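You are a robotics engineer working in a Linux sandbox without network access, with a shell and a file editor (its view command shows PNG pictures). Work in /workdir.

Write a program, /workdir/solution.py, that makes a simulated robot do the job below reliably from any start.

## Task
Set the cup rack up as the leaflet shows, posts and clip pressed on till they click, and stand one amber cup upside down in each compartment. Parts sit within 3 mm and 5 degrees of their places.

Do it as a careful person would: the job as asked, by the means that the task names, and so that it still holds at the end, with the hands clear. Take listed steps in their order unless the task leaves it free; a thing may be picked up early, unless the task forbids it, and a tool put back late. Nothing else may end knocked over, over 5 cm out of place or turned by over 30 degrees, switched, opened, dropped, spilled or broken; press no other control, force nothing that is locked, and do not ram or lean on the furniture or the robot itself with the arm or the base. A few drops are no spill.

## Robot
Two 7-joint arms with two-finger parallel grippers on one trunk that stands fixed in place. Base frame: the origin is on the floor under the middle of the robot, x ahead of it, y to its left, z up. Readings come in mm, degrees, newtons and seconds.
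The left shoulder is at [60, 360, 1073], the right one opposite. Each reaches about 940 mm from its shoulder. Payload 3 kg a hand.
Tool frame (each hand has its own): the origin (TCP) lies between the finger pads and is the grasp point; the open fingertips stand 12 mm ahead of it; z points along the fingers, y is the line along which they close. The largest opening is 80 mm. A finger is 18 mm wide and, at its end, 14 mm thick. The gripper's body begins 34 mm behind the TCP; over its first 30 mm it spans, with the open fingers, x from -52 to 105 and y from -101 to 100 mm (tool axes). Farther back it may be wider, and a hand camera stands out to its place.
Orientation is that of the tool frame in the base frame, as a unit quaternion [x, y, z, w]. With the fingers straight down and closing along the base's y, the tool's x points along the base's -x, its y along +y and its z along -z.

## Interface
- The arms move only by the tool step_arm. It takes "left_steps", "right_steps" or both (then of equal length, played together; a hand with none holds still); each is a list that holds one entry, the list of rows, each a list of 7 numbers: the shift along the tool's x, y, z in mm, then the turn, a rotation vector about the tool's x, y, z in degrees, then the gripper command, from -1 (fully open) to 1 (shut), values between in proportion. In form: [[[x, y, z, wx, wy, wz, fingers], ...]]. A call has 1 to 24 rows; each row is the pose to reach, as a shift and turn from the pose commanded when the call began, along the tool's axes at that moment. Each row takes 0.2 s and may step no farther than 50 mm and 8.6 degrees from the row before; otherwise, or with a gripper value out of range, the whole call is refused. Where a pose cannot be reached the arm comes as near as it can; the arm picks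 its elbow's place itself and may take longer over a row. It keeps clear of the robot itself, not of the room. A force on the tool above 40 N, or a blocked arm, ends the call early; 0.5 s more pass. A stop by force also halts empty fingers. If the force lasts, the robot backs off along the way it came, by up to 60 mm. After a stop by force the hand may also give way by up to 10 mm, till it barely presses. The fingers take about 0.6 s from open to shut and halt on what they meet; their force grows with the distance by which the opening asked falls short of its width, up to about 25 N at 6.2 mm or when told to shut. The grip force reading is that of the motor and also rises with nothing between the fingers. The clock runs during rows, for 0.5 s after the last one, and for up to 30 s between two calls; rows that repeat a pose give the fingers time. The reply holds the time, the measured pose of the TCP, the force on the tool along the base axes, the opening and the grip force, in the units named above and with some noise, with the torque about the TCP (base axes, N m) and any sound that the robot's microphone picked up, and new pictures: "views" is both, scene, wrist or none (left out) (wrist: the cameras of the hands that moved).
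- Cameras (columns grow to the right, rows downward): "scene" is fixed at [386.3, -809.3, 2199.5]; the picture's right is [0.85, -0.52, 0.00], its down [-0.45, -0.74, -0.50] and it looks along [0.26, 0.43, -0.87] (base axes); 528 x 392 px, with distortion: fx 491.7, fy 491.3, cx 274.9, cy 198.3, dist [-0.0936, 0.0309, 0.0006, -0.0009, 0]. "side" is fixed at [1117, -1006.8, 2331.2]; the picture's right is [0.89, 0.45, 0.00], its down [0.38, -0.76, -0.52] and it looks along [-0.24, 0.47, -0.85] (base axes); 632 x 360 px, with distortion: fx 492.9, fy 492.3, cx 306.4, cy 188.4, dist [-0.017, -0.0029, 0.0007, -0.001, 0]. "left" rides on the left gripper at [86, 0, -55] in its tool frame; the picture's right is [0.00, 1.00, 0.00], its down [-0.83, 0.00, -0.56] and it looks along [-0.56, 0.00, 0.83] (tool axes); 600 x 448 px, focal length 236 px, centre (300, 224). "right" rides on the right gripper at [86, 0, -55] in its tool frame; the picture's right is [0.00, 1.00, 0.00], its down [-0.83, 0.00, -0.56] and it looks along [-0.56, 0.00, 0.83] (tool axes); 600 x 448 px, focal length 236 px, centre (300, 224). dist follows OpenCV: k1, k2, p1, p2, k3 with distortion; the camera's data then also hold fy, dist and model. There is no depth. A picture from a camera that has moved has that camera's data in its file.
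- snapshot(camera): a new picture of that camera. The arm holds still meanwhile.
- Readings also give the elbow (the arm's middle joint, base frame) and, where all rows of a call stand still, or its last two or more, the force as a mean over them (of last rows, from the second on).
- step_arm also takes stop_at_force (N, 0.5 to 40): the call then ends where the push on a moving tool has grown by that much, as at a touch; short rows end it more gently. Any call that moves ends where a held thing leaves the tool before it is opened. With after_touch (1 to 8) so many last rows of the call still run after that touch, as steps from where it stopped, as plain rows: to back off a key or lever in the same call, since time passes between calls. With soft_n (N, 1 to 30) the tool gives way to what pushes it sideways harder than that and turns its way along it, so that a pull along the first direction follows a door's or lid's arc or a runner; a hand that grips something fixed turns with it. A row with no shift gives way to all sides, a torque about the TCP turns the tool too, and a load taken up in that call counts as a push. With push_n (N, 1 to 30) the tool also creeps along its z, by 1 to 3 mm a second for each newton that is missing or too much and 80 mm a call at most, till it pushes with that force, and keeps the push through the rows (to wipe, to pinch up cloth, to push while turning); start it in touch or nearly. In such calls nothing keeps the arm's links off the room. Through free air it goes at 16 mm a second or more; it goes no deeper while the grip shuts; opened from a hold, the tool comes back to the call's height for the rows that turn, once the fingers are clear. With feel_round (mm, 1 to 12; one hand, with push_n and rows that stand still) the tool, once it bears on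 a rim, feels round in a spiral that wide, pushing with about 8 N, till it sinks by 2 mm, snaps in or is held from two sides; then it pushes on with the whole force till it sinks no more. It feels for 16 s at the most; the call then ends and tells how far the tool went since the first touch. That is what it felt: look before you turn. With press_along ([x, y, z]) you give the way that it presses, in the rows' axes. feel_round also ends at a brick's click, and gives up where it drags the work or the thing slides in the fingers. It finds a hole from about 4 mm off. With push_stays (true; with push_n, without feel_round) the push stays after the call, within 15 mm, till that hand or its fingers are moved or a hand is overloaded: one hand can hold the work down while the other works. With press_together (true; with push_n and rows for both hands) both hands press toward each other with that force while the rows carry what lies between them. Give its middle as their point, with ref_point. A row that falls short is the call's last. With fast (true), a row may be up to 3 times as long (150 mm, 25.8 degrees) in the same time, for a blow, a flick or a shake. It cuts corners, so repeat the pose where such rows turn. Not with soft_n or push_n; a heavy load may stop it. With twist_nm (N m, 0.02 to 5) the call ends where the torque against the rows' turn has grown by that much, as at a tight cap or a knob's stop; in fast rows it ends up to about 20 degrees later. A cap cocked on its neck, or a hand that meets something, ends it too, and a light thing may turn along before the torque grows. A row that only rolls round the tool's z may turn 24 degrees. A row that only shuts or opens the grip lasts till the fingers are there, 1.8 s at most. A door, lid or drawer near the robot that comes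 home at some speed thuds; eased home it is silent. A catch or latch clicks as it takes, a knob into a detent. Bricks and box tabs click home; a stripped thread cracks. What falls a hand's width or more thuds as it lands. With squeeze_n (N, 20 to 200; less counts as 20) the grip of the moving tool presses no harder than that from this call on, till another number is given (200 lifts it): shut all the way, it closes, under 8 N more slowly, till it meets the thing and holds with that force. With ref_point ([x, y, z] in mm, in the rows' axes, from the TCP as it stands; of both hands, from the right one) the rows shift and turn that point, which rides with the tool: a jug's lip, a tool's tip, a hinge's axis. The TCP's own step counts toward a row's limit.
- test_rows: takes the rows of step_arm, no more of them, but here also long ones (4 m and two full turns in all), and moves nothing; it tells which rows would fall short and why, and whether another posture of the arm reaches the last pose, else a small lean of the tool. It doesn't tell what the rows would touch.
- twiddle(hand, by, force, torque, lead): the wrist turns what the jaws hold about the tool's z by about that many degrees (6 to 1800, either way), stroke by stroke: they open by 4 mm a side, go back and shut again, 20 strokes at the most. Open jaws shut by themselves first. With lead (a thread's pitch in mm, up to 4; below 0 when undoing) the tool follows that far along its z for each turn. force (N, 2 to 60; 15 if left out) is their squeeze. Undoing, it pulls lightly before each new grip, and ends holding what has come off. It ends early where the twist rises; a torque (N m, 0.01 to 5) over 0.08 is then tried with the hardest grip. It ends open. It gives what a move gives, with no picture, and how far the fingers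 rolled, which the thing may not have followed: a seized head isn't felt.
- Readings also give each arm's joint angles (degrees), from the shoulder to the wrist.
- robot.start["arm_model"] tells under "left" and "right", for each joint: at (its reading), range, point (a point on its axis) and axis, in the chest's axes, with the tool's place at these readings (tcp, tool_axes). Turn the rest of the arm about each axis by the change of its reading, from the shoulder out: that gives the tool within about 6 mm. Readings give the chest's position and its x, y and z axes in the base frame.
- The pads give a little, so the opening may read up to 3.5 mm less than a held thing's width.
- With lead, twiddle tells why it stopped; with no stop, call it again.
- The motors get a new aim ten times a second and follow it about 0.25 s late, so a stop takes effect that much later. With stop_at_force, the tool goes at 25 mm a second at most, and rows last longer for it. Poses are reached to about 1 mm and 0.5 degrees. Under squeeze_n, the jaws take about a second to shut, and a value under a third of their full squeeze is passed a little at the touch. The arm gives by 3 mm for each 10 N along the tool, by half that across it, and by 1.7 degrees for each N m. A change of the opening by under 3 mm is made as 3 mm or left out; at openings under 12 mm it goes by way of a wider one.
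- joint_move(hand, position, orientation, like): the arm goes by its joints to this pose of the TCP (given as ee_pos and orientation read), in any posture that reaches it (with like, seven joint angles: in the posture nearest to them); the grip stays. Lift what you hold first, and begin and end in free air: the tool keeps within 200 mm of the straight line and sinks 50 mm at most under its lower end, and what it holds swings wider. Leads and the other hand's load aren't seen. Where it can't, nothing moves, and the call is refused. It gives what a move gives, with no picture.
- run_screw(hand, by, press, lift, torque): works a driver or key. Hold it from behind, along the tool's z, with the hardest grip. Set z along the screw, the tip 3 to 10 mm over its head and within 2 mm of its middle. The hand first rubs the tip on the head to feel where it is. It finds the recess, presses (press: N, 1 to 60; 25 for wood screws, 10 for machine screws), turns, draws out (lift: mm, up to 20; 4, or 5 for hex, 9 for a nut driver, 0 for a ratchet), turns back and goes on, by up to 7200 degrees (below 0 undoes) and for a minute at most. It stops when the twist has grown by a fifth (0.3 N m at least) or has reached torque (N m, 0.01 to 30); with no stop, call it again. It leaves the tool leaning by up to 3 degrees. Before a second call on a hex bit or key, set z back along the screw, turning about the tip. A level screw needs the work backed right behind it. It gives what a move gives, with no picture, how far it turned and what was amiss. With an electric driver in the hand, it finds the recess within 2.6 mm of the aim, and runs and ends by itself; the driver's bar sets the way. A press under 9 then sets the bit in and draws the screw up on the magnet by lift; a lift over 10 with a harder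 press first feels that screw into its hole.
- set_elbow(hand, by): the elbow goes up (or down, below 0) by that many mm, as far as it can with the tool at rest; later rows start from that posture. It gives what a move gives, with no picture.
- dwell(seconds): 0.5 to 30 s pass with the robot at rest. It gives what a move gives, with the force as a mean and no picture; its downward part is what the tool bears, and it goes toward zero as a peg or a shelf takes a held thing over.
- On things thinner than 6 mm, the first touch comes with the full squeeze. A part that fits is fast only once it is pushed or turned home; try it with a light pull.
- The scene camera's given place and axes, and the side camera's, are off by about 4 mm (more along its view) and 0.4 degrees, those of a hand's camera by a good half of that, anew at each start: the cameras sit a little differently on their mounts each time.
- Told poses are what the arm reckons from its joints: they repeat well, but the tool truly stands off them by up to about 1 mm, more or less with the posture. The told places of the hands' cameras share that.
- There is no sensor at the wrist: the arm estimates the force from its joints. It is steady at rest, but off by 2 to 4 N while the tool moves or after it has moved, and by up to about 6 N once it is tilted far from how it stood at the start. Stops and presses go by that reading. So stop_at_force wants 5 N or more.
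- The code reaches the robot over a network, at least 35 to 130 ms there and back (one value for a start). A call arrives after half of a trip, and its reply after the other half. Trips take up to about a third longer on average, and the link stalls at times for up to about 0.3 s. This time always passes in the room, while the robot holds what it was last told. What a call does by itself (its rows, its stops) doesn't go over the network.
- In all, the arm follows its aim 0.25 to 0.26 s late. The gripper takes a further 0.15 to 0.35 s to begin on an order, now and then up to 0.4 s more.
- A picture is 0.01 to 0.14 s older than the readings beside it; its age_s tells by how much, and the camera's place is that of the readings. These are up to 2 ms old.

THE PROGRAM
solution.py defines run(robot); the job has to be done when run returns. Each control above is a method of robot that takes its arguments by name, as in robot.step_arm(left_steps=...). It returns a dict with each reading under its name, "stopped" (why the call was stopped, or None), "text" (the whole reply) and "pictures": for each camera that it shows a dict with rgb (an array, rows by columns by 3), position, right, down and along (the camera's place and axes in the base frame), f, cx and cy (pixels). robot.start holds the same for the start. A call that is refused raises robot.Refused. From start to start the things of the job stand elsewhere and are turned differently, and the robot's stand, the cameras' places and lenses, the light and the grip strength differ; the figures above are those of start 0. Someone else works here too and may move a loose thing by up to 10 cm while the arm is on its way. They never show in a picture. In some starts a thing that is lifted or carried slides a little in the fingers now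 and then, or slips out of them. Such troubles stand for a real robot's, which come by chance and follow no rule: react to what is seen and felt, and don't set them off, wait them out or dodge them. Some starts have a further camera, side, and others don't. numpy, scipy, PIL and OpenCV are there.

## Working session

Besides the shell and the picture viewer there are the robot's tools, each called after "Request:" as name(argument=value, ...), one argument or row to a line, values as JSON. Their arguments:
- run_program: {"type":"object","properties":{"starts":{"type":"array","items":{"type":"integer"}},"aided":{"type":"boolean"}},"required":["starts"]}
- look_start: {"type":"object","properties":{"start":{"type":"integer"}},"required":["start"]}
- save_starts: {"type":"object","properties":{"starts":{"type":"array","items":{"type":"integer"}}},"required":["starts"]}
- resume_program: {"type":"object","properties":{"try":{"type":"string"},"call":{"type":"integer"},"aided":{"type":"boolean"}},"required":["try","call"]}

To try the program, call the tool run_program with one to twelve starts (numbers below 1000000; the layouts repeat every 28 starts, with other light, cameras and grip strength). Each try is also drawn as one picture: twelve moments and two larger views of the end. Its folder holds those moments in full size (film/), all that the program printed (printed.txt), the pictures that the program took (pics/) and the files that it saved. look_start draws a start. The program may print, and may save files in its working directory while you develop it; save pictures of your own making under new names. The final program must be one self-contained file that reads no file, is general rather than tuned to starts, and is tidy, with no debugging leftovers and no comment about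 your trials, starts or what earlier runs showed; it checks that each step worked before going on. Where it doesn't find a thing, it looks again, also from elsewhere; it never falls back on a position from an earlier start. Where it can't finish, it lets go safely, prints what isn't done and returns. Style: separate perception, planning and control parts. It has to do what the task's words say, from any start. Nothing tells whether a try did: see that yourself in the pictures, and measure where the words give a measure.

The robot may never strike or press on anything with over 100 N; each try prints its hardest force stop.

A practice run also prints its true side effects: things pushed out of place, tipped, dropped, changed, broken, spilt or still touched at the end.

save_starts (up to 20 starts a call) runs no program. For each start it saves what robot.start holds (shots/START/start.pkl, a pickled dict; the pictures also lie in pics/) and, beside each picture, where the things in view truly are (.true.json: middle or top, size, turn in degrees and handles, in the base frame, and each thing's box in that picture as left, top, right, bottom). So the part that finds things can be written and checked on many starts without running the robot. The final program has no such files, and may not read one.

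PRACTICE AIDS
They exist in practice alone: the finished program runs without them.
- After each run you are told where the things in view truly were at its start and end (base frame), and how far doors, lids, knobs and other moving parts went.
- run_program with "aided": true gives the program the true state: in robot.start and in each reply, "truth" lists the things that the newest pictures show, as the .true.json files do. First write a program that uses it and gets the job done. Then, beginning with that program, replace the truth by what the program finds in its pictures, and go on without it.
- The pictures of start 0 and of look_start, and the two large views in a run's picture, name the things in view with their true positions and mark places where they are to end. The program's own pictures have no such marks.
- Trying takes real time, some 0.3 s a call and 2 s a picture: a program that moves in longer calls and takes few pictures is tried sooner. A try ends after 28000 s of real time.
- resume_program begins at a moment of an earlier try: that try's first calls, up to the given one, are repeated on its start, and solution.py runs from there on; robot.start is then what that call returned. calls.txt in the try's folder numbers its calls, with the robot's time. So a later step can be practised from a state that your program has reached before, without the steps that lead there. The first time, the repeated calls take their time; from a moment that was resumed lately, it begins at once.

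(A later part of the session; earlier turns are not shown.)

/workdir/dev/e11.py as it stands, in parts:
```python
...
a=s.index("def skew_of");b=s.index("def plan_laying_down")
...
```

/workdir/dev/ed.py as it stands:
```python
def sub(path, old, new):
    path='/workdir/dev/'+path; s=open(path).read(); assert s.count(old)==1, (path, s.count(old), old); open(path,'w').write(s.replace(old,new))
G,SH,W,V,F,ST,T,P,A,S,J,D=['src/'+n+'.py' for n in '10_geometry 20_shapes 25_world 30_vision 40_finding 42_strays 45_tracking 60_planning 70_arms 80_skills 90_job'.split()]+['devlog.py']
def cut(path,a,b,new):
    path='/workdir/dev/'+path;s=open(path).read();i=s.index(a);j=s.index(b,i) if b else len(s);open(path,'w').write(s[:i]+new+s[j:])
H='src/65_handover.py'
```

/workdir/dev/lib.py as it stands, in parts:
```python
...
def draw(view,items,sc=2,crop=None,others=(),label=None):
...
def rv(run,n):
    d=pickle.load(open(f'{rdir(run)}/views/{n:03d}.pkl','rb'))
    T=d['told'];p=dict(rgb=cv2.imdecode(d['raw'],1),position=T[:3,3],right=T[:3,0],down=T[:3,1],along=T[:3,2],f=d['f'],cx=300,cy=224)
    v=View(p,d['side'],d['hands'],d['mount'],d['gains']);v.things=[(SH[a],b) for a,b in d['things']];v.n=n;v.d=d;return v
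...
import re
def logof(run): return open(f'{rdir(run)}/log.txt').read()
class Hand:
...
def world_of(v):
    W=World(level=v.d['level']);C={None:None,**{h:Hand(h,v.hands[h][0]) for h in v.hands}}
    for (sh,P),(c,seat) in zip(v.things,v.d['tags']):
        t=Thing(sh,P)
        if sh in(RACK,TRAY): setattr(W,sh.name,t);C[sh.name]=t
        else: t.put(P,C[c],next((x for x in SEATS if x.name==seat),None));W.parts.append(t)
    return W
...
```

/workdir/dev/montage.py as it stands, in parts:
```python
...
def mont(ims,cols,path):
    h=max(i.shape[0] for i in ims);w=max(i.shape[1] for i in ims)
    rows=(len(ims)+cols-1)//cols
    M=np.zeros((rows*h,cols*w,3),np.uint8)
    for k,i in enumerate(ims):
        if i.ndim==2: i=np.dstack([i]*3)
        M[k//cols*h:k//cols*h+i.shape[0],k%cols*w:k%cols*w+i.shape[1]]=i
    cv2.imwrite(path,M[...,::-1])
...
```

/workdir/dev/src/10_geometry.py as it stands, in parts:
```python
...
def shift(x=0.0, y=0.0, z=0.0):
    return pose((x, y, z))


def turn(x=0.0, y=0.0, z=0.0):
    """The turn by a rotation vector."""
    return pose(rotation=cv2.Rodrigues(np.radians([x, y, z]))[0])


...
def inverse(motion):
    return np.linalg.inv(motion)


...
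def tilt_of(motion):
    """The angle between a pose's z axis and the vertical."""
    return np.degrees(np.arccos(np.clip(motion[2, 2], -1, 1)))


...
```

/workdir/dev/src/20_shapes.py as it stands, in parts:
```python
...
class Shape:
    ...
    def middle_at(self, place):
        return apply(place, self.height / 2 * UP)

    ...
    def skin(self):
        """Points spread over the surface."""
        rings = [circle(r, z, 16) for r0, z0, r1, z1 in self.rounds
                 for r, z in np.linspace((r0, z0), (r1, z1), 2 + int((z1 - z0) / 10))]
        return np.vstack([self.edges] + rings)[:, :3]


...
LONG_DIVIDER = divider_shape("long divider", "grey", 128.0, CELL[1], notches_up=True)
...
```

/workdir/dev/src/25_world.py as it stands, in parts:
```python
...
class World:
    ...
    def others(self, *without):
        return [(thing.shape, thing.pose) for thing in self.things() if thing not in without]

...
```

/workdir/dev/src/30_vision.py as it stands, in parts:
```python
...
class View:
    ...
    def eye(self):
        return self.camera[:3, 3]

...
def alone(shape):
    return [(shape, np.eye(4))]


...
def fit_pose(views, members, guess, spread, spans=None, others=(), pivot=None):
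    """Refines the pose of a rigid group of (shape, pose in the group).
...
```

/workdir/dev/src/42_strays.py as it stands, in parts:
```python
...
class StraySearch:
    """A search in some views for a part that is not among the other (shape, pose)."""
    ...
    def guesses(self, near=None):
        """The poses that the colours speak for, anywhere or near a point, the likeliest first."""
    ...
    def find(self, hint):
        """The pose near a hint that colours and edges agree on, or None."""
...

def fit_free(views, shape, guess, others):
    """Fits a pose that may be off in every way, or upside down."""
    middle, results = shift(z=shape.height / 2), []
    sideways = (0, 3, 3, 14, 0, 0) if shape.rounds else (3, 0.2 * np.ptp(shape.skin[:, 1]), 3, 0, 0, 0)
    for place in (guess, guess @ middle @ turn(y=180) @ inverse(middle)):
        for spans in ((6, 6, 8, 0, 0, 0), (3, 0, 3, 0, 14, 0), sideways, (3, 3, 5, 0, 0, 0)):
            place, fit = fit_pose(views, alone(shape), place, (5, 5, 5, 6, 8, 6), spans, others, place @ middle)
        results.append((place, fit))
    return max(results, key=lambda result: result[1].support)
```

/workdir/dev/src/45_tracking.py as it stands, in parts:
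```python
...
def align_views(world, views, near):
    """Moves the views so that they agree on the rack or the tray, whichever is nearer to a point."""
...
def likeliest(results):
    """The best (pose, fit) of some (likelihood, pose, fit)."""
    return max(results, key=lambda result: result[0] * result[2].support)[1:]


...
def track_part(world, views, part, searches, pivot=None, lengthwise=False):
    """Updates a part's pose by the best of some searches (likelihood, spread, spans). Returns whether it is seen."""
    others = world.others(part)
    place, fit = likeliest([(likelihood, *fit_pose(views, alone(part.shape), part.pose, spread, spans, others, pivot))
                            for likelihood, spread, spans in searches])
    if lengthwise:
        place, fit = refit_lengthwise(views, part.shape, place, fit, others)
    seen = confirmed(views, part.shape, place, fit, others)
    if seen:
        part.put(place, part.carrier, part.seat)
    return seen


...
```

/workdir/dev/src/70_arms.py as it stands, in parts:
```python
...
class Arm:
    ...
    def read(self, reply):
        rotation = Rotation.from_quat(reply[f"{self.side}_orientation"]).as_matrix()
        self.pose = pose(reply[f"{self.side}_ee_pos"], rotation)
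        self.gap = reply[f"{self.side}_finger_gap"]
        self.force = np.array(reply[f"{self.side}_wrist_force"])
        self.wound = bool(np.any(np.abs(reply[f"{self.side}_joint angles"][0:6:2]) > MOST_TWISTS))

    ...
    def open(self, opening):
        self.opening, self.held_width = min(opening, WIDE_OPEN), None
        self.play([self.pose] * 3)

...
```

View /tmp/a.png

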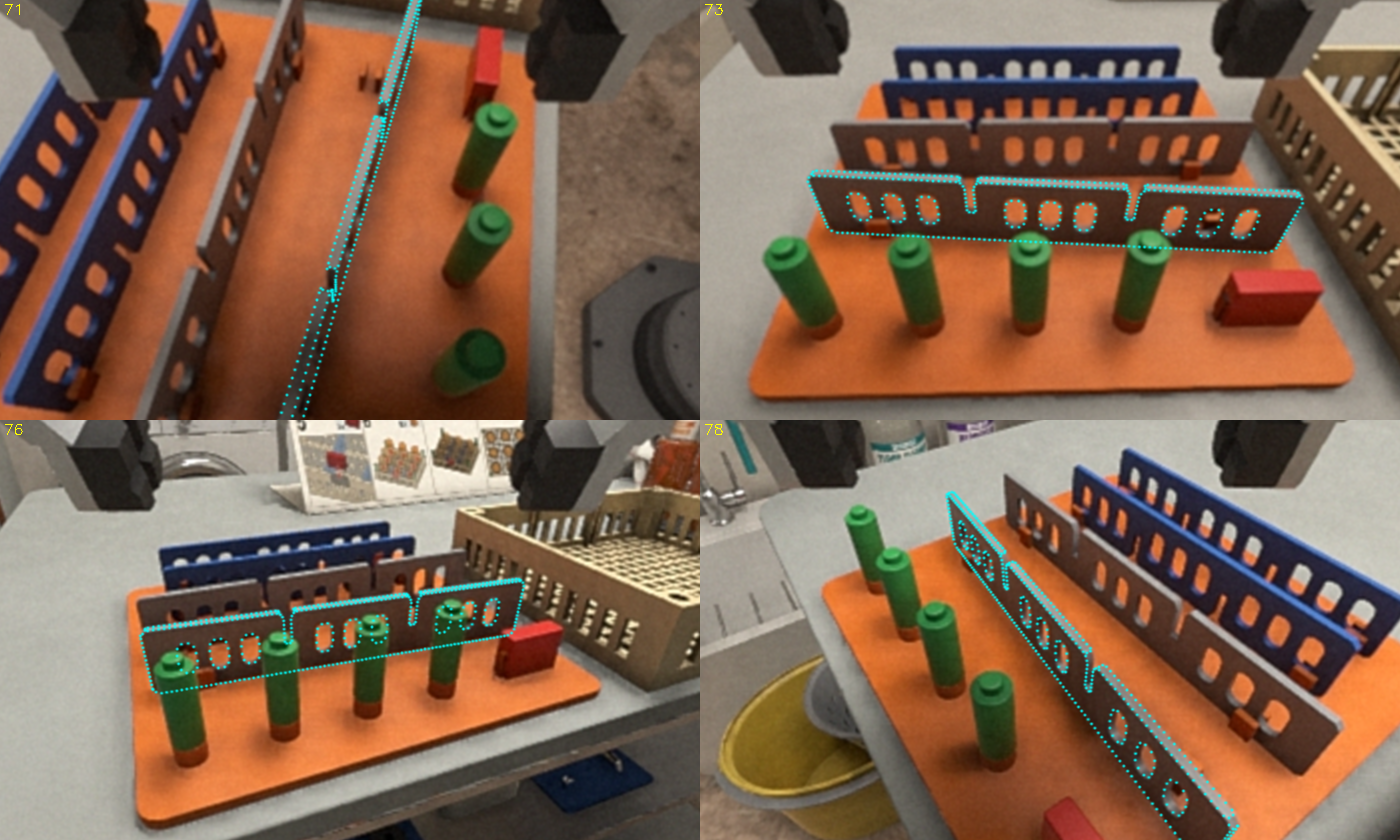

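```bash
cd /workdir/dev; python3 - <<'E'
from ed import *
s=open(ST).read();i=s.index('def fit_free')
s=s[:i]+'''def fit_free(views, shape, guess, others):
    """Fits a pose that may be off in every way, or upside down: first roughly, then finely."""
    def refined(place, searches):
        for spans in searches:
            place, fit = fit_pose(views, alone(shape), place, (5, 5, 5, 6, 8, 6), spans, others, place @ middle)
        return 1.0, place, fit

    middle = shift(z=shape.height / 2)
    flips = (np.eye(4), middle @ turn(y=180) @ inverse(middle))
    sideways = (0, 3, 3, 14, 0, 0) if shape.rounds else (3, 0.2 * np.ptp(shape.skin[:, 1]), 3, 0, 0, 0)
    rough = ((6, 6, 8, 0, 0, 0), (3, 0, 3, 0, 14, 0), sideways, (3, 3, 5, 0, 0, 0))
    guess, _ = likeliest([refined(guess @ flip, rough) for flip in flips])
    return likeliest([refined(guess @ flip, [(3, 0, 2, 0, 9, 0)]) for flip in flips])


'''
s=s.replace("return 1.0, place, fit","return place, fit").replace("likeliest([","best_fit([")
s=s.replace('def fit_free(','''def best_fit(results):
    return max(results, key=lambda result: result[1].support)


def fit_free(''')
open(ST,'w').write(s)
E
cat > t27.py <<'E'
from lib import *
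cases=[]
for d in sorted(glob.glob('/workdir/runs/0*_start*')):
    try: L=open(d+'/log.txt').read()
    except: continue
    r,s=int(d.split('/')[-1][:3]),int(d.split('start')[1])
    for m in re.finditer(r'FOUND ([a-z ]+) (\[[\d, ]+\]) \[(.*?)\] t(\d+) true \((\[.*?\]), (\d+)\)',L):
        cases.append((r,s,m[1],eval(m[2]),np.array(m[3].split(),float),int(m[4]),np.array(eval(m[5])),int(m[6])))
for c in cases[int(sys.argv[1])::2]:
    try: vs=[rv(c[:2],n) for n in c[3]];W=world_of(vs[0])
    except Exception as e: continue
    sh=SH[c[2]];align_views(W,vs,c[4]);S=StraySearch(vs,sh,W.level,W.others());g=S.guesses(c[4])
    p=S.find(g[0]) if g else None
    print(c[:3],'old',round(np.linalg.norm(c[4]-c[6]),1),c[5],'new',*(['none'] if p is None else [round(np.linalg.norm(sh.middle_at(p)-c[6]),1),round(tilt_of(p))]),'true',c[7],flush=True)
E
export OMP_NUM_THREADS=1; (timeout 570 python3 t27.py 0 > /tmp/o1.txt 2>&1 & timeout 570 python3 t27.py 1 > /tmp/o2.txt 2>&1; wait); cat /tmp/o1.txt /tmp/o2.txt | cut -c1-250
```

```text
(13, 32, 'post') old 3.7 91 new 3.7 91 true 90
(13, 35, 'short divider') old 1.8 0 new 1.8 0 true 0
(15, 37, 'short divider') old 1.5 66 new 1.5 66 true 67
(15, 39, 'cup') old 1.3 12 new 1.4 12 true 13
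(15, 41, 'post') old 1.2 90 new 1.1 90 true 90
(15, 41, 'cup') old 1.8 180 new 3.3 173 true 180
(18, 37, 'cup') old 1.5 55 new 1.5 55 true 55
(18, 40, 'post') old 1.7 0 new 1.7 0 true 1
(18, 40, 'cup') old 1.6 94 new 1.6 94 true 94
(18, 86, 'short divider') old 5.3 89 new 5.3 89 true 90
(19, 40, 'post') old 1.5 0 new 1.6 0 true 0
(19, 85, 'short divider') old 2.9 104 new 2.9 104 true 104
(19, 85, 'post') old 1.4 91 new 1.4 91 true 90
(19, 85, 'cup') old 1.5 97 new 1.5 95 true 96
(19, 85, 'cup') old 4.3 78 new 3.2 94 true 96
(19, 86, 'short divider') old 2.1 90 new 2.1 90 true 90
(19, 89, 'cup') old 0.8 11 new 0.8 11 true 12
(24, 1, 'post') old 2.1 91 new 2.1 91 true 90
(24, 1, 'cup') old 1.3 12 new 1.4 12 true 13
(24, 11, 'cup') old 1.5 39 new 6.2 37 true 39
(24, 13, 'long divider') old 2.1 67 new 2.1 67 true 66
(24, 5, 'short divider') old 1.5 0 new 1.5 0 true 0
(24, 7, 'long divider') old 27.3 90 new 27.3 90 true 7
(24, 7, 'long divider') old 1.4 90 new 1.4 90 true 90
(24, 7, 'long divider') old 11.1 21 new 11.3 22 true 7
(24, 7, 'long divider') old 11.1 23 new none true 7
(24, 9, 'cup') old 3.1 52 new 3.1 52 true 52
(28, 10, 'short divider') old 3.6 6 new 3.7 6 true 0
(28, 10, 'short divider') old 3.0 8 new 19.5 7 true 7
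(28, 13, 'short divider') old 1.3 7 new 5.0 6 true 8
(28, 2, 'short divider') old 2.3 60 new 2.3 60 true 60
(28, 2, 'short divider') old 0.9 108 new 0.9 107 true 106
(28, 4, 'short divider') old 5.6 92 new 5.6 92 true 93
(28, 7, 'long divider') old 2.1 92 new 2.0 91 true 91
(28, 7, 'long divider') old 1.3 91 new 1.3 91 true 90
(28, 7, 'long divider') old 1.0 92 new 1.0 92 true 90
(28, 7, 'long divider') old 1.3 92 new 1.3 92 true 90
(28, 7, 'long divider') old 1.2 92 new 1.1 92 true 92
(28, 8, 'long divider') old 3.1 6 new 3.1 6 true 0
(13, 33, 'short divider') old 2.1 33 new 2.1 33 true 33
(15, 37, 'short divider') old 3.6 84 new 3.6 84 true 85
(15, 39, 'long divider') old 1.1 0 new 1.1 0 true 0
(15, 40, 'short divider') old 0.6 11 new 0.6 11 true 11
(15, 41, 'post') old 2.5 91 new 2.4 91 true 90
(18, 36, 'long divider') old 0.8 91 new 0.8 91 true 90
(18, 40, 'short divider') old 1.8 100 new 1.8 100 true 100
(18, 40, 'cup') old 0.8 53 new 0.8 53 true 54
(18, 85, 'short divider') old 3.7 104 new 2.5 104 true 104
(19, 40, 'short divider') old 2.4 90 new 2.4 90 true 90
(19, 85, 'short divider') old 1.7 99 new 1.7 99 true 99
(19, 85, 'post') old 1.8 91 new 1.8 91 true 90
(19, 85, 'cup') old 1.1 52 new 1.2 52 true 53
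(19, 85, 'cup') old 1.0 96 new 1.1 96 true 96
(19, 85, 'cup') old 12.6 85 new 23.7 71 true 96
(19, 87, 'cup') old 2.4 92 new 2.4 92 true 92
(24, 1, 'short divider') old 2.8 89 new 2.8 89 true 89
(24, 1, 'cup') old 1.8 51 new 1.8 51 true 51
(24, 11, 'cup') old 1.0 153 new 1.0 153 true 153
(24, 13, 'long divider') old 1.6 67 new 1.6 67 true 66
(24, 13, 'long divider') old 5.0 67 new 5.1 67 true 66
(24, 5, 'post') old 2.0 0 new 2.0 0 true 0
(24, 7, 'long divider') old 1.1 90 new 1.1 90 true 90
(24, 7, 'long divider') old 11.2 20 new 11.2 20 true 7
(24, 7, 'long divider') old 10.9 20 new 10.9 20 true 7
(24, 7, 'long divider') old 26.5 65 new 26.5 65 true 7
(28, 10, 'long divider') old 3.9 172 new 3.8 8 true 0
(28, 10, 'short divider') old 4.0 15 new 2.8 8 true 7
(28, 13, 'long divider') old 3.1 90 new 3.1 90 true 90
(28, 2, 'long divider') old 1.6 14 new 1.6 14 true 14
(28, 2, 'short divider') old 1.4 0 new 1.4 0 true 0
(28, 4, 'long divider') old 1.1 4 new 1.1 4 true 4
(28, 4, 'post') old 1.3 95 new 1.3 95 true 95
(28, 7, 'long divider') old 29.9 90 new 30.0 90 true 1
(28, 7, 'long divider') old 0.8 93 new 0.8 93 true 90
(28, 7, 'long divider') old 29.4 90 new 29.3 90 true 0
(28, 7, 'long divider') old 1.0 84 new 45.9 92 true 83
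(28, 8, 'long divider') old 2.0 66 new 2.0 66 true 66
```

```bash
cd /workdir/dev; grep -n "TROUBLE\|FOUND\|rescue\|DROP\|ROOM" ../runs/028_start7/log.txt | cut -c1-160 | head -50
```

```text
67:DROP planned far long divider 62.14
69:DROP now
71:TROUBLE the load slipped in the left hand
130:   FOUND long divider [56, 58, 61, 63] [704.8 205.5 765.6] t92 true ([706.0, 205.0, 764.0], 91)
132:   rescue left [696.1 149.2 765.2] lean 1.57 w 44.0 15 (0, 0, 0) cpu 1.24
139:TROUBLE the fingers shut to 48 mm instead of 44 mm
196:   FOUND long divider [84, 86, 89, 91] [707.4 205.8 764.4] t90 true ([687.0, 227.0, 770.0], 1) ([708.0, 205.0, 764.0], 90)
198:   rescue left [707.4 205.8 770.4] lean 0.22 w 44.0 15 (0, 0, 0) cpu 1.36
206:TROUBLE the fingers shut to 47 mm instead of 44 mm
257:TROUBLE the fingers shut to 0 mm instead of 4 mm
315:   FOUND long divider [130, 132, 135, 137] [708.8 205.9 764.9] t91 true ([709.0, 205.0, 764.0], 90)
317:   rescue left [699.8 149.6 764.6] lean 0.89 w 44.0 15 (0, 0, 0) cpu 1.62
324:TROUBLE the fingers shut to 48 mm instead of 44 mm
386:   FOUND long divider [158, 160, 163, 165] [710.7 205.6 763.6] t93 true ([711.0, 205.0, 764.0], 90)
388:   rescue left [710.1 205.6 775.6] lean 2.61 w 44.0 15 (0, 0, 0) cpu 1.44
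396:TROUBLE the fingers shut to 47 mm instead of 44 mm
454:   FOUND long divider [186, 188, 191, 193] [711.5 206.7 764.5] t92 true ([712.0, 206.0, 764.0], 90)
456:   rescue left [702.7 150.3 770.1] lean 1.79 w 44.0 15 (0, 0, 0) cpu 1.36
464:TROUBLE the fingers shut to 47 mm instead of 44 mm
522:   FOUND long divider [214, 216, 219, 221] [712.7 206.7 765.3] t90 true ([692.0, 227.0, 770.0], 0) ([713.0, 206.0, 764.0], 90)
524:   rescue left [695.9  94.  764.4] lean 0.46 w 44.0 15 (0, 0, 0) cpu 1.55
532:TROUBLE the fingers shut to 47 mm instead of 44 mm
589:   FOUND long divider [243, 245, 248, 250] [715.4 206.9 764.7] t92 true ([716.0, 206.0, 764.0], 90)
591:   rescue left [715.  206.9 776.7] lean 1.84 w 44.0 15 (0, 0, 0) cpu 1.47
607:TROUBLE the fingers met something on their way to the other hand
619:TROUBLE the rack is not in sight
635:TROUBLE the fingers met something on their way to the other hand
648:TROUBLE the rack is not in sight
656:TROUBLE the rack is not in sight
672:TROUBLE the fingers met something on their way to the other hand
685:TROUBLE the rack is not in sight
693:TROUBLE the rack is not in sight
709:TROUBLE the fingers met something on their way to the other hand
722:TROUBLE the rack is not in sight
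730:TROUBLE the rack is not in sight
748:TROUBLE the tray is not where it was
803:   FOUND long divider [378, 380, 383, 385] [615.7 -56.5 788.8] t84 true ([616.0, -57.0, 788.0], 83)
821:   FOUND long divider [388, 390, 393, 395] [661.3 -63.2 785.1] t92 true ([661.0, -63.0, 784.0], 92)
```

```bash
cd /workdir/dev; python3 - <<'E'
from ed import *
sub(ST,'''    guess, _ = best_fit([refined(guess @ flip, rough) for flip in flips])
    return best_fit([refined(guess @ flip, [(3, 0, 2, 0, 9, 0)]) for flip in flips])
''','''    first = best_fit([refined(guess @ flip, rough) for flip in flips])
    return best_fit([first] + [refined(first[0] @ flip, [(4, 0, 2, 0, 10, 0)]) for flip in flips])
''')
E
sed -n '55,140p' ../runs/028_start7/log.txt | grep -v "ok cup\|ok post" | cut -c1-170;  cat > t22.py <<'E'
from lib import *
ims=[]
for n in (56,58,61,63):
    v=rv((28,7),n);print(n,[(t['name'],t['centre'],t['tilt']) for t in v.d['truth'] or [] if 'long' in t['name']])
    ims.append(draw(v,[t for t in v.things if t[0] is LONG_DIVIDER],2,crop=((705,205,765),700,420),label=n))
mont(ims,2,'/tmp/a.png')
E
python3 t22.py
```

```text
#31 t70 w80 drag/release L [681.6 227.6 849.1] g 14.3 F [-0.7  0.3 -0.7] j -16 36 30  
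#32 look L draw_near/drag
    ok tray [720.  221.4 741.5] -9.5 d [ 0.  -0.2  0.9  0.2 -0.2 -0.2] s 0.36 1746 c 1.0 0.18
   plan left cost 15.3 lean 11.83 roll -95.89 -61.19 spare 116.46 18.16 cpu 0.26
#33 t75 w83 clear_way/park R [ 637.7 -429.4 1001.5] g 16.8 F [-0.5  2.5 -0.9] j -47 13 42  
#34 t76 w84 take/go L [736.1 258.9 840. ] g 19.1 F [-0.3  1.9  1. ] j -24 47 36  
#35 look L fetch/take
    ok tray [719.9 222.2 741.3] -9.5 d [-0.2  0.8  0.7  0.2 -0.1  0. ] s 0.45 1814 c 0.98 0.22
    ok long divider [729.8 220.6 749.5] -9.5 d [ 0.   0.1  0.2  0.   0.  -0. ] s 0.73 305 c 1.0 1.0
#36 t80 w88 lower_fingers/feel L [736.9 260.8 789.5] g 19.1 F [0.3 0.9 1.1] j -22 53 33  
#37 t81 w90 grip/open L [736.8 260.7 789.5] g 3.6 F [0.3 1.1 1.8] j -22 53 33  
#38 t83 w93 fetch/rise L [736.6 261.1 814.3] g 3.6 F [ 2.3  1.7 -0.4] j -23 50 34  
DROP planned far long divider 62.14
== far long divider
DROP now
#39 t87 w97 attempt/go L [735.3 188.2 858.2] g 0.0 F [0.8 2.2 1. ] j -17 47 36  
TROUBLE the load slipped in the left hand
== looking again
#40 t88 w98 back_off/open L [735.3 188.2 858.2] g 0.0 F [0.8 2.1 1.1] j -17 47 36  
#41 t90 w99 back_off/open L [735.3 188.2 858.2] g 12.0 F [0.9 2.2 1.1] j -17 47 36  
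#42 t92 w101 back_off/rise L [735.4 188.5 905.6] g 12.0 F [0.6 2.  0.3] j -19 42 37  
#43 t94 w102 stand_by/go R [ 638.  -133.5  991.9] g 80.0 F [-1.6 -0.2 -0.1] j -18 29 46  
#44 look R review_carrier/overviews
#45 t97 w104 stand_by/go R [ 670.3 -176.5  994. ] g 80.0 F [-2.   1.5 -0.9] j -24 33 51  
#46 look R review_carrier/overviews
    ok rack [ 695.4 -122.6  740.8] -0.3 d [ 0.1  0.4 -0.2 -0.1  0.   0. ] s 0.62 1952 c 0.93 1.0
    ok clip [605.5 136.7 748.6] -9.2 d [ 1.3 -1.2 -0.1  0.  -0.   0.3] s 0.4 127 c 0.84 1.0
#47 t103 w112 stand_by/go L [665.2 244.6 993.9] g 79.4 F [0.5 2.8 0.2] j -8 22 22  
#48 look L review_carrier/overviews
#49 t106 w114 stand_by/go L [670.2 189.4 993.6] g 79.4 F [-0.4  3.5 -0.2] j -3 23 19  
#50 look L review_carrier/overviews
    ok tray [719.7 221.8 741.2] -9.7 d [-0.  0.  0.  0.  0.  0.] s 0.42 3292 c 0.94 0.71
    ok long divider [682.1 228.3 749.3] -9.7 d [-0.2  0.2  0.1  0.  -0.   0. ] s 0.45 754 c 0.94 1.0
    ok short divider [777.4 212.  749.1] -9.7 d [ 0.6  0.1 -0.1  0.  -0.   0. ] s 0.43 643 c 0.75 1.0
    ok short divider [824.5 204.1 748.9] -9.7 d [ 0.3  0.2 -0.4  0.  -0.  -0. ] s 0.4 655 c 0.73 1.0
    ok clip [604.7 136.9 749. ] -9.1 d [-0.4  0.3  0.1 -0.   0.   0.3] s 0.3 223 c 0.94 1.0
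#51 t116 w128 stand_by/go R [ 732.4 -387.3  993.6] g 80.0 F [-0.8  1.  -0.4] j -29 36 36  
#52 look R review/overviews
#53 t119 w130 stand_by/go R [ 746.2 -438.7  991.8] g 80.0 F [-1.   1.5 -0.1] j -35 40 41  
#54 look R review/overviews
   guesses long divider [44, 46, 48, 50, 52, 54] [713.6 202.4 754.3] t68 [708.6 201.2 766.2] t115
#55 t126 w143 stand_by/go L [682.5 219.3 926.8] g 79.4 F [-0.1  1.9  0.8] j -7 31 23  
#56 look L review/seek
#57 t130 w146 stand_by/go L [652.5 131.9 903.9] g 79.4 F [0.6 2.1 1.7] j 14 25 9  
#58 look L review/seek
#59 t133 w148 clear_way/park L [ 640.9  430.  1000.4] g 79.4 F [0.5 0.8 0.8] j -17 10 10  
#60 t137 w150 stand_by/go R [632.1 161.3 954.6] g 80.0 F [-0.6 -0.1 -0.9] j 20 56 39  
#61 look R review/seek
#62 t140 w153 stand_by/go R [758.3  16.8 936.8] g 80.0 F [-1.2  1.7 -1.7] j -4 68 58  
#63 look R review/seek
    ok tray [720.1 221.6 741.1] -9.6 d [ 0.4 -0.1  0.6  0.1 -0.1  0. ] s 0.44 1841 c 0.94 0.66
    ok tray [719.3 221.1 741.1] -9.7 d [-0.2 -0.7  0.6 -0.1  0.2  0. ] s 0.44 1672 c 0.86 0.66
    ok tray [720.4 221.  740.8] -9.4 d [ 0.9 -0.7  0.2 -0.2 -0.2  0.3] s 0.4 1909 c 0.92 0.7
    ok tray [721.1 219.9 740.7] -9.4 d [ 1.7 -1.6  0.2 -0.  -0.   0.3] s 0.43 1660 c 0.89 0.75
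   guesses long divider [56, 58, 61, 63] [706.7 215.9 754.8] t68 [706.9 171.7 766.6] t3
    ok long divider [726.6 202.2 766.2] -173.4 d [ 0.4 -0.  -0.7  0.1  4.9 -0.1] s 0.65 1189 c 1.0 1.0
   FOUND long divider [56, 58, 61, 63] [704.8 205.5 765.6] t92 true ([706.0, 205.0, 764.0], 91)
   plan none cpu 0.13
   rescue left [696.1 149.2 765.2] lean 1.57 w 44.0 15 (0, 0, 0) cpu 1.24
#64 t155 w177 take/go L [694.8 149.1 815.4] g 59.2 F [0.6 2.5 0.5] j -4 43 25  
#65 look L fetch/take
    ok tray [720.1 221.3 741.2] -9.7 d [ 0.5 -0.3  0.7 -0.  -0.2  0. ] s 0.4 1082 c 1.0 0.13
    ok long divider [727.  201.7 766.3] -177.8 d [-0.   0.1 -0.  -0.  -0.  -0. ] s 0.73 239 c 1.0 0.7
#66 t159 w181 lower_fingers/feel L [696.3 149.2 761.7] g 59.2 F [-0.6  2.1  2. ] j -2 49 22  
#67 t165 w193 grip/open L [696.6 148.8 761.7] g 47.5 F [-1.1  2.9  1.9] j -2 49 22  
TROUBLE the fingers shut to 48 mm instead of 44 mm
== looking again
56 [('long divider', [683.0, 228.0, 770.0], 0), ('long divider', [706.0, 205.0, 764.0], 91)]
58 [('long divider', [683.0, 228.0, 770.0], 0), ('long divider', [706.0, 205.0, 764.0], 91)]
61 [('long divider', [683.0, 228.0, 770.0], 0), ('long divider', [706.0, 205.0, 764.0], 91)]
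63 [('long divider', [683.0, 228.0, 770.0], 0), ('long divider', [706.0, 205.0, 764.0], 91)]
```

View /tmp/a.png

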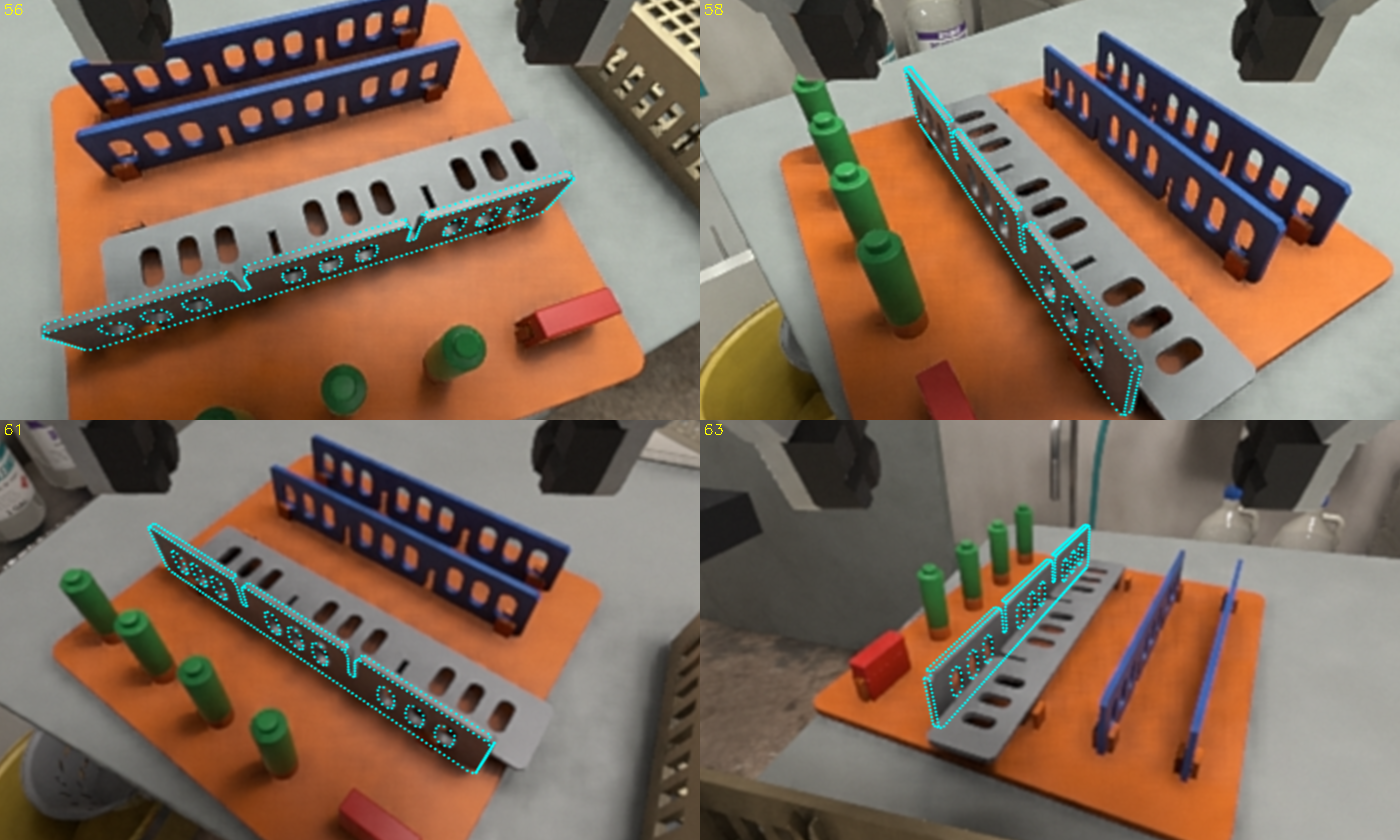

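```bash
cd /workdir/dev; sed -n '/^def free_room/,/^def plan_transfer/p' src/60_planning.py; sed -n '/^class Shape/,/^def rack_shape/p' src/20_shapes.py; sed -n '/^def hand_solids/,$p' src/20_shapes.py; cat mc.py
```

```text
def free_room(tool, gap, obstacles, level):
    """The room, up to 10 mm, that the obstacle points and the table leave a hand that comes from above."""
    lowest = apply(tool, hand_corners(gap))[:, 2].min()
    near = obstacles[(obstacles[:, 2] > lowest - 10) & (np.abs(obstacles[:, :2] - tool[:2, 3]).max(axis=1) < 150)]
    room = min(lowest - level, 10.0)
    for distance in (0, 12, 30):
        if len(near) and room > 0:
            room = min(room, clearance(hand_solids(gap), apply(inverse(backed_off(tool, distance)), near)))
    return room


def stations(start, route, spacing=25.0):
    """Closely spaced poses along a route."""
    tools = []
    for first, second in zip([start, *route], route):
        distance, angle = apart(first, second)
        count = 1 + int(max(distance, 2 * angle) / spacing)
        tools += [between(first, second, (k + 1) / count) for k in range(count)]
    return tools


def plan_route(side, start, goal, moving, obstacles, level):
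    """Waypoints up, across and down to the goal that keep the moving points (tool frame) above all obstacles."""
    way = [start, goal]
    rolls = [roll_of(side, tool) for tool in way]
    if abs(rolls[1] - rolls[0]) > 120:
        middle = between(start, goal, 0.5)[:3, 3]
        way.insert(1, pose(middle) @ pointing(bearing(side, middle) + np.mean(rolls)))
    height, tree = -np.inf, cKDTree(obstacles[:, :2])
    for tool in [start, *stations(start, way[1:])]:
        points = apply(tool, moving)
        tops = [obstacles[below, 2].max(initial=level + MAT_HEIGHT)
                for below in tree.query_ball_point(points[:, :2], 28)]
        height = max(height, tool[2, 3] + np.max(tops - points[:, 2]) + 15)
    raised = [shift(z=max(0, height - tool[2, 3])) @ tool for tool in way]
    route = [*raised, goal]
    return [tool for before, tool in zip([start, *route], route) if max(apart(before, tool)) > 1e-3] or [goal]


# ======================================================================================
# Planning: grasps, pushes and viewpoints
# ======================================================================================

@dataclass
class Grasp:
    """A tool pose in a thing's frame, the thing's width there, and what speaks against it.

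    The fingers come `slack` wider than the thing, and turned by `skew`, by which they turn it as they shut.
    """
    tool: np.ndarray
    width: float
    cost: float = 0.0
    slack: float = 15.0
    skew: tuple = (0, 0, 0)

    @property
    def opening(self):
        return min(self.width + self.slack, WIDE_OPEN)


@dataclass
class Transfer:
    """How a hand takes a thing and brings it to a goal, with the tool's poses there."""
    side: str
    thing: Thing
    grasp: Grasp
    take: np.ndarray
    leave: np.ndarray
    cost: float


@lru_cache
def grasps(shape):
    """The grasps from above on a standing thing, the best first."""
    if shape is RACK:
        found = [Grasp(shift(RACK_WALL / 2 - RACK_HALF[0], offset, RACK_HEIGHT - 4 + up) @ pointing(yaw, lean),
                       RACK_WALL, 0.1 * abs(offset) + 0.3 * abs(lean) + up)
                 for offset, yaw, lean, up in product((0, 70, -70), (90, -90), (0, 15, -15, -30), (0, 9))]
    elif shape in DIVIDERS:
        found = [Grasp(shift(0, offset, shape.height - 4) @ pointing(-90, lean), shape.width,
                       0.15 * abs(offset) + 0.3 * abs(lean))
                 for offset, lean in product((0, 20, -20, 40, -40), range(-30, 19, 6))]
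    elif shape is CLIP:
        found = [Grasp(shift(z=shape.height - 3) @ pointing(-90, lean), shape.width, 0.3 * abs(lean))
                 for lean in range(-30, 21, 10)]
    else:
        z, leans = (POST_SHOULDER - 8, range(0, 41, 8)) if shape is POST else (CUP_HEIGHT - 13, range(-30, 26, 5))
        found = [Grasp(shift(z=z) @ pointing(0, lean) @ shift(z=-3), shape.width, 0.3 * abs(lean)) for lean in leans]
    return sorted(found, key=lambda grasp: grasp.cost)


@lru_cache
def spins(shape):
    """The turns about its own z that leave a shape as it is."""
    step = 15 if shape.rounds else 360 if shape in (RACK, TRAY) else 180
    return [turn(z=angle) for angle in range(0, 360, step)]


def strain_of(side, tool, roll=0.0, margin=1.0):
    """How awkward a tool pose is for an arm that would like a certain roll; infinite if it cannot get there."""
    spare = spare_reach(side, tool)
    if spare < 8 * margin:
        return np.inf
    return 0.4 * max(0, 30 - spare) + 0.01 * abs(roll_of(side, tool) - roll) + 0.1 * max(0, 18 - spare_roll(side, tool))


def easiest(side, tools, roll, gap, obstacles, level, margin=1.0):
    """The least strain among tool poses, and the pose that has it; infinite if the hand gets to none."""
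    best = (np.inf, None)
    for strain, k in sorted((strain_of(side, tool, roll, margin), k) for k, tool in enumerate(tools)):
        if strain < best[0]:
            room = free_room(tools[k], gap, obstacles, level)
            if room > 1.5 * margin and strain + max(0, 7 - room) < best[0]:
                best = (strain + max(0, 7 - room), tools[k])
    return best


def plan_transfer(world, things, goal, choice):
class Shape:
    """What a thing looks like.

    `body` holds points that show the colour, `rounds` frustums and `windows` edges on the x faces.
    A glossy thing mirrors its surroundings along its outline.
    """
    name: str
    colour: str
    solids: list
    edges: np.ndarray
    body: np.ndarray = None
    rounds: tuple = ()
    windows: np.ndarray = field(default_factory=lambda: np.zeros((0, 9)))
    width: float = 0.0
    height: float = 0.0
    glossy: bool = False

    def outline(self, eye):
        """The edges that an eye, given in the shape's frame, sees."""
        windows = self.windows[np.abs(unit(eye - self.windows[:, :3])[:, 0]) > 0.25]
        edges = np.vstack([self.edges, windows] + [flanks(*section, eye) for section in self.rounds])
        return edges[~hidden_by(self.solids, eye, edges[:, :3], -0.25 - 0.012 * self.width)]

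    def middle_at(self, place):
        return apply(place, self.height / 2 * UP)

    @cached_property
    def skin(self):
        """Points spread over the surface."""
        rings = [circle(r, z, 16) for r0, z0, r1, z1 in self.rounds
                 for r, z in np.linspace((r0, z0), (r1, z1), 2 + int((z1 - z0) / 10))]
        return np.vstack([self.edges] + rings)[:, :3]


def rack_shape():
def hand_solids(gap, with_camera=True):
    """The hand in its tool frame."""
    half = gap / 2
    solids = [box((-12, 12), (-101, 101), (-46, -34)), box((-19, 19), (-101, 101), (-112, -44)),
              box((-53, -28), (-24, 24), (-82, -41)), frustum(48, -270, 48, -105)]
    for s in (-1, 1):
        solids += [box((-9, 9), (s * half, s * (half + 14)), (-6, 12)),
                   box((-10, 10), (s * (half + 8), s * (half + 21)), (-16, -6)),
                   box((-11, 11), (s * (half + 11), s * (half + 27)), (-34, -15))]
    if with_camera:
        solids += [box((70, 112), (-15, 15), (-84, -46)), box((20, 80), (-10, 10), (-100, -66))]
    return solids


def pads_shape(gap):
    """The edges of the finger pads that a hand's own camera sees."""
    y = gap / 2
    edges = [line((5.6, y + 1, 11.4), (5.6, y + 8.5, 11.4), 0.8, (0, 0, 1)),
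             line((8.75, y + 9.5, -5), (8.75, y + 9.5, 8), 1.2, (0, 1, 0)),
             line((-8.75, y + 0.1, -5.5), (-8.75, y + 0.1, 0), 1.0, (0, -1, 0)),
             line((-8.75, y + 1, -6.1), (-8.75, y + 7.5, -6.25), 0.8, (-1, 0, 0)),
             line((-7.5, y + 8.7, -6), (7.5, y + 8.7, -6), 1.5, (0, 1, 0))]
    return Shape("pads", "dark", [], mirrored(np.vstack(edges), 1))


"""Recovery logic on a kinematic mock: python3 mc.py KIND FIRST LAST   (kinds: post clip long short cup)"""
from mock import *
import mock,io,contextlib
from scipy.optimize import linprog
class Done(Exception): pass
def field_points(W,mat):
    P=[obstacle_points(W.others()),apply(W.tray.pose,lattice(np.arange(-132,133,8),np.arange(-138,139,8),[8])),apply(W.rack.pose,lattice(np.arange(-110,111,8),np.arange(-130,131,8),[6])),mat,lattice(np.arange(560,1000,8),np.arange(-650,450,8),[W.level])]
    return np.vstack(P)
def rest(sh,x,y,yaw,P):
    L=apply(inverse(upright(x,y,0,yaw)),P);a=sh.height/2
    b={POST:8.8,CUP:25.5}.get(sh) or sh.skin[:,1].max()
    L=L[(abs(L[:,0])<a)&(abs(L[:,1])<b)];h=L[:,2]+(np.sqrt(b*b-L[:,1]**2) if sh.rounds else sh.width/2)
    r=linprog([1,0,0],A_ub=-np.c_[np.ones(len(L)),L[:,:2]],b_ub=-h,bounds=[(None,None),(-3,3),(0,0) if sh.rounds else(-3,3)])
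    if r.x is None: print('rest?',x,y,len(L),r.message,file=sys.stderr);return None
    z,p,q=r.x
    if max(abs(p)/.8,abs(q)/.45)>1: return None
    if sh.rounds:
        c=L[np.abs(z+p*L[:,0]-h)<.3]
        if c[:,1].min()>.3*b or c[:,1].max()<-.3*b: return None
    ex=unit(np.array([1,0,p]));ez=unit(np.array([-p,-q,1]))
    return upright(x,y,z,yaw)@pose(rotation=np.c_[ex,np.cross(ez,ex),ez])@turn(y=93 if sh is CUP else 90)@shift(z=-a)
MATP=lattice(np.arange(645,906,6),np.arange(-552,-287,6),[750.5])
def make(kind,seed):
    r=np.random.default_rng(seed+1000*len(kind));U=r.uniform
    n={'long':r.integers(0,2),'short':r.integers(2,4),'post':r.integers(4,8),'clip':8,'cup':r.integers(9,18)}[kind]
    W=World(level=740.5);W.rack=Thing(RACK,upright(*RACK_WORKPLACE,W.level));home=upright(U(765,812),U(168,225),W.level,U(-14,9))
    W.tray=Thing(TRAY,home@shift((720-home[0,3])/home[0,0]) if n<4 else home)
    cups=[Thing(CUP,shift(775+80*i,-420+84*j,750.5)) for j in(1,0,-1) for i in(0,1,-1)]
    W.parts=[Thing(s,o,W.tray) for s,o in TRAY_STANDS]+cups
    for p,s in zip(W.parts[:n],SEATS): p.put(W.goal(s),W.rack,s);p.clicked=True
    p=W.parts.pop(n);sh=p.shape;P=field_points(W,MATP)
    while True:
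        c=p.middle[:2]+U(0,.6 if seed<100 else .15)*(W.goal(SEATS[n])[:2,3]-p.middle[:2])+r.normal(0,{'post':70,'cup':55}.get(kind,30),2)
        yaw=yaw_of(W.tray.pose)+r.normal(0,18 if seed<100 else 3)+180*r.integers(2) if sh in DIVIDERS else U(0,360)
        if not 600<c[0]<930: continue
        if sh in PUSH_FITS and W.carrier_under([*c,0]) is W.rack: continue
        pl=rest(sh,*c,yaw,P)
        if pl is not None and (sh not in PUSH_FITS or sh.middle_at(pl)[2]<770) and (sh is not CUP or sh.middle_at(pl)[2]<790): return W,sh,pl,n,home
def trial(kind,seed,verbose=False):
    W,sh,pl,n,home=make(kind,seed);R=Mock(0);R.clash=False;r=np.random.default_rng(seed);ev=[];J=Job(R);J.world=J.worker.world=W
    for h in SHOULDERS: R.T[h]=J.worker.arms[h].pose=parked(h)
    J.homes={W.rack:upright(790,-122,W.level),W.tray:home};noisy=lambda q:W.settled(sh,pose(sh.middle_at(q))@nudge(r.normal(0,(1,1,1.5,.8,.8,.8)))@pose(-sh.middle_at(q))@q);W.add(sh,noisy(pl));S={'p':W.parts[-1]};m0=S['p'].middle
    Arm.look=lambda s:None
    for f in 'track_carrier find_carrier track_together track_part track_passed track_held'.split(): setattr(lib,f,lambda *a,**k:True)
    def review(w,otherwise):
        if S['p'] not in W.parts:
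            p=S['p'];q=S.pop('laid',None)
            if q is not None and 30<tilt_of(q)<150:
                q2=rest(sh,*sh.middle_at(q)[:2],np.degrees(np.arctan2(q[1,2],q[0,2])),field_points(W,MATP));q=q if q2 is None else q2;ev.append(str(sh.middle_at(q).round()))
            W.add(sh,p.pose if q is None else noisy(q));S['p']=W.parts[-1]
    def take(w,t):
        R.width=t.grasp.width-1;arm=mock._take(w,t)
        if t.thing is S['p']:
            ev.append(f'{t.side[0].upper()}{lean_of(t.take):.0f}/{t.grasp.width:.0f}')
            tips=apply(arm.pose,hand_corners(t.grasp.opening));over=np.all(np.abs(tips[:,:2]-MATP[:,:2].mean(0))<131,axis=1)
            if tips[over,2].min(initial=999)<750.5-7: arm.open(t.grasp.opening);raise Trouble('MAT')
            up=max(0,W.floor_of(t.thing)-1-tips[:,2].min());R.T[arm.side]=arm.pose=shift(z=up)@arm.pose@nudge(r.normal(0,(.8,0,.5,0,1,0)))
        elif t.thing.shape in(RACK,TRAY): ev.append('drag'+t.thing.shape.name)
        return arm
    def release(w,arm):
        if S['p'].carrier is arm and S['p'] not in W.parts: S['laid']=shift(z=max(0,W.level-apply(S['p'].pose,sh.skin)[:,2].min()))@S['p'].pose;ev.append('down')
        return _o['release'](w,arm)
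    def fill(w,seat,tool):
        if S['p'].carrier is w.holder: w.go(w.holder,shift(z=seat.depth+10)@tool);raise Done
        return _o['fill'](w,seat,tool)
    def hand_over(w,h):
        ev.append('>');part=W.load(w.holder)[0];R.width=h.grasp.width-1;w.holder.held_width=1;_o['hand_over'](w,h);part.own=nudge(r.normal(0,(.6,0,.6,0,.7,0)))@part.own
    def lift_aslant(w,arm,d,own):
        if abs(own[1,2])<.97: R.gap[arm.side]=3.5;ev.append('up')
        return _o['lift_aslant'](w,arm,d,own)
    def push(w,c,t): ev.append('push'+c.shape.name);return _o['push'](w,c,t)
    for f in(review,take,release,fill,hand_over,push,lift_aslant): setattr(Worker,f.__name__,f)
    t=time.time();out=io.StringIO();ok=False
    try:
        with contextlib.redirect_stdout(out): J.work()
    except Done: ok=True
    tr=Counter(l.split(': ',1)[1][:28] for l in out.getvalue().split('\n') if ': ' in l and not l.startswith('Not'))
    return ok,f'{kind}{seed} n{n} {m0.round()} yaw{np.degrees(np.arctan2(pl[1,2],pl[0,2])):.0f} t{tilt_of(pl):.0f} {" ".join(ev[:12])} {dict(tr) or ""} {time.time()-t:.0f}s'+' CLASH'*R.clash,ev
_o={k:getattr(Worker,k) for k in('release','fill','hand_over','push','lift_aslant')}
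if __name__=='__main__':
    seeds=range(int(sys.argv[2]),int(sys.argv[3])) if sys.argv[2]!='=' else list(map(int,sys.argv[3:]))
    for kind in sys.argv[1].split(','):
        n=d=0;t=time.time()
        for s in seeds:
            ok,line,ev=trial(kind,s);n+=ok;d+='down' in ev
            if not ok or sys.argv[2]=='=': print('ok  ' if ok else 'FAIL',line,flush=True)
        print('==',kind,n,'of',len(seeds),'put down',d,round(time.time()-t),'s',flush=True)
```

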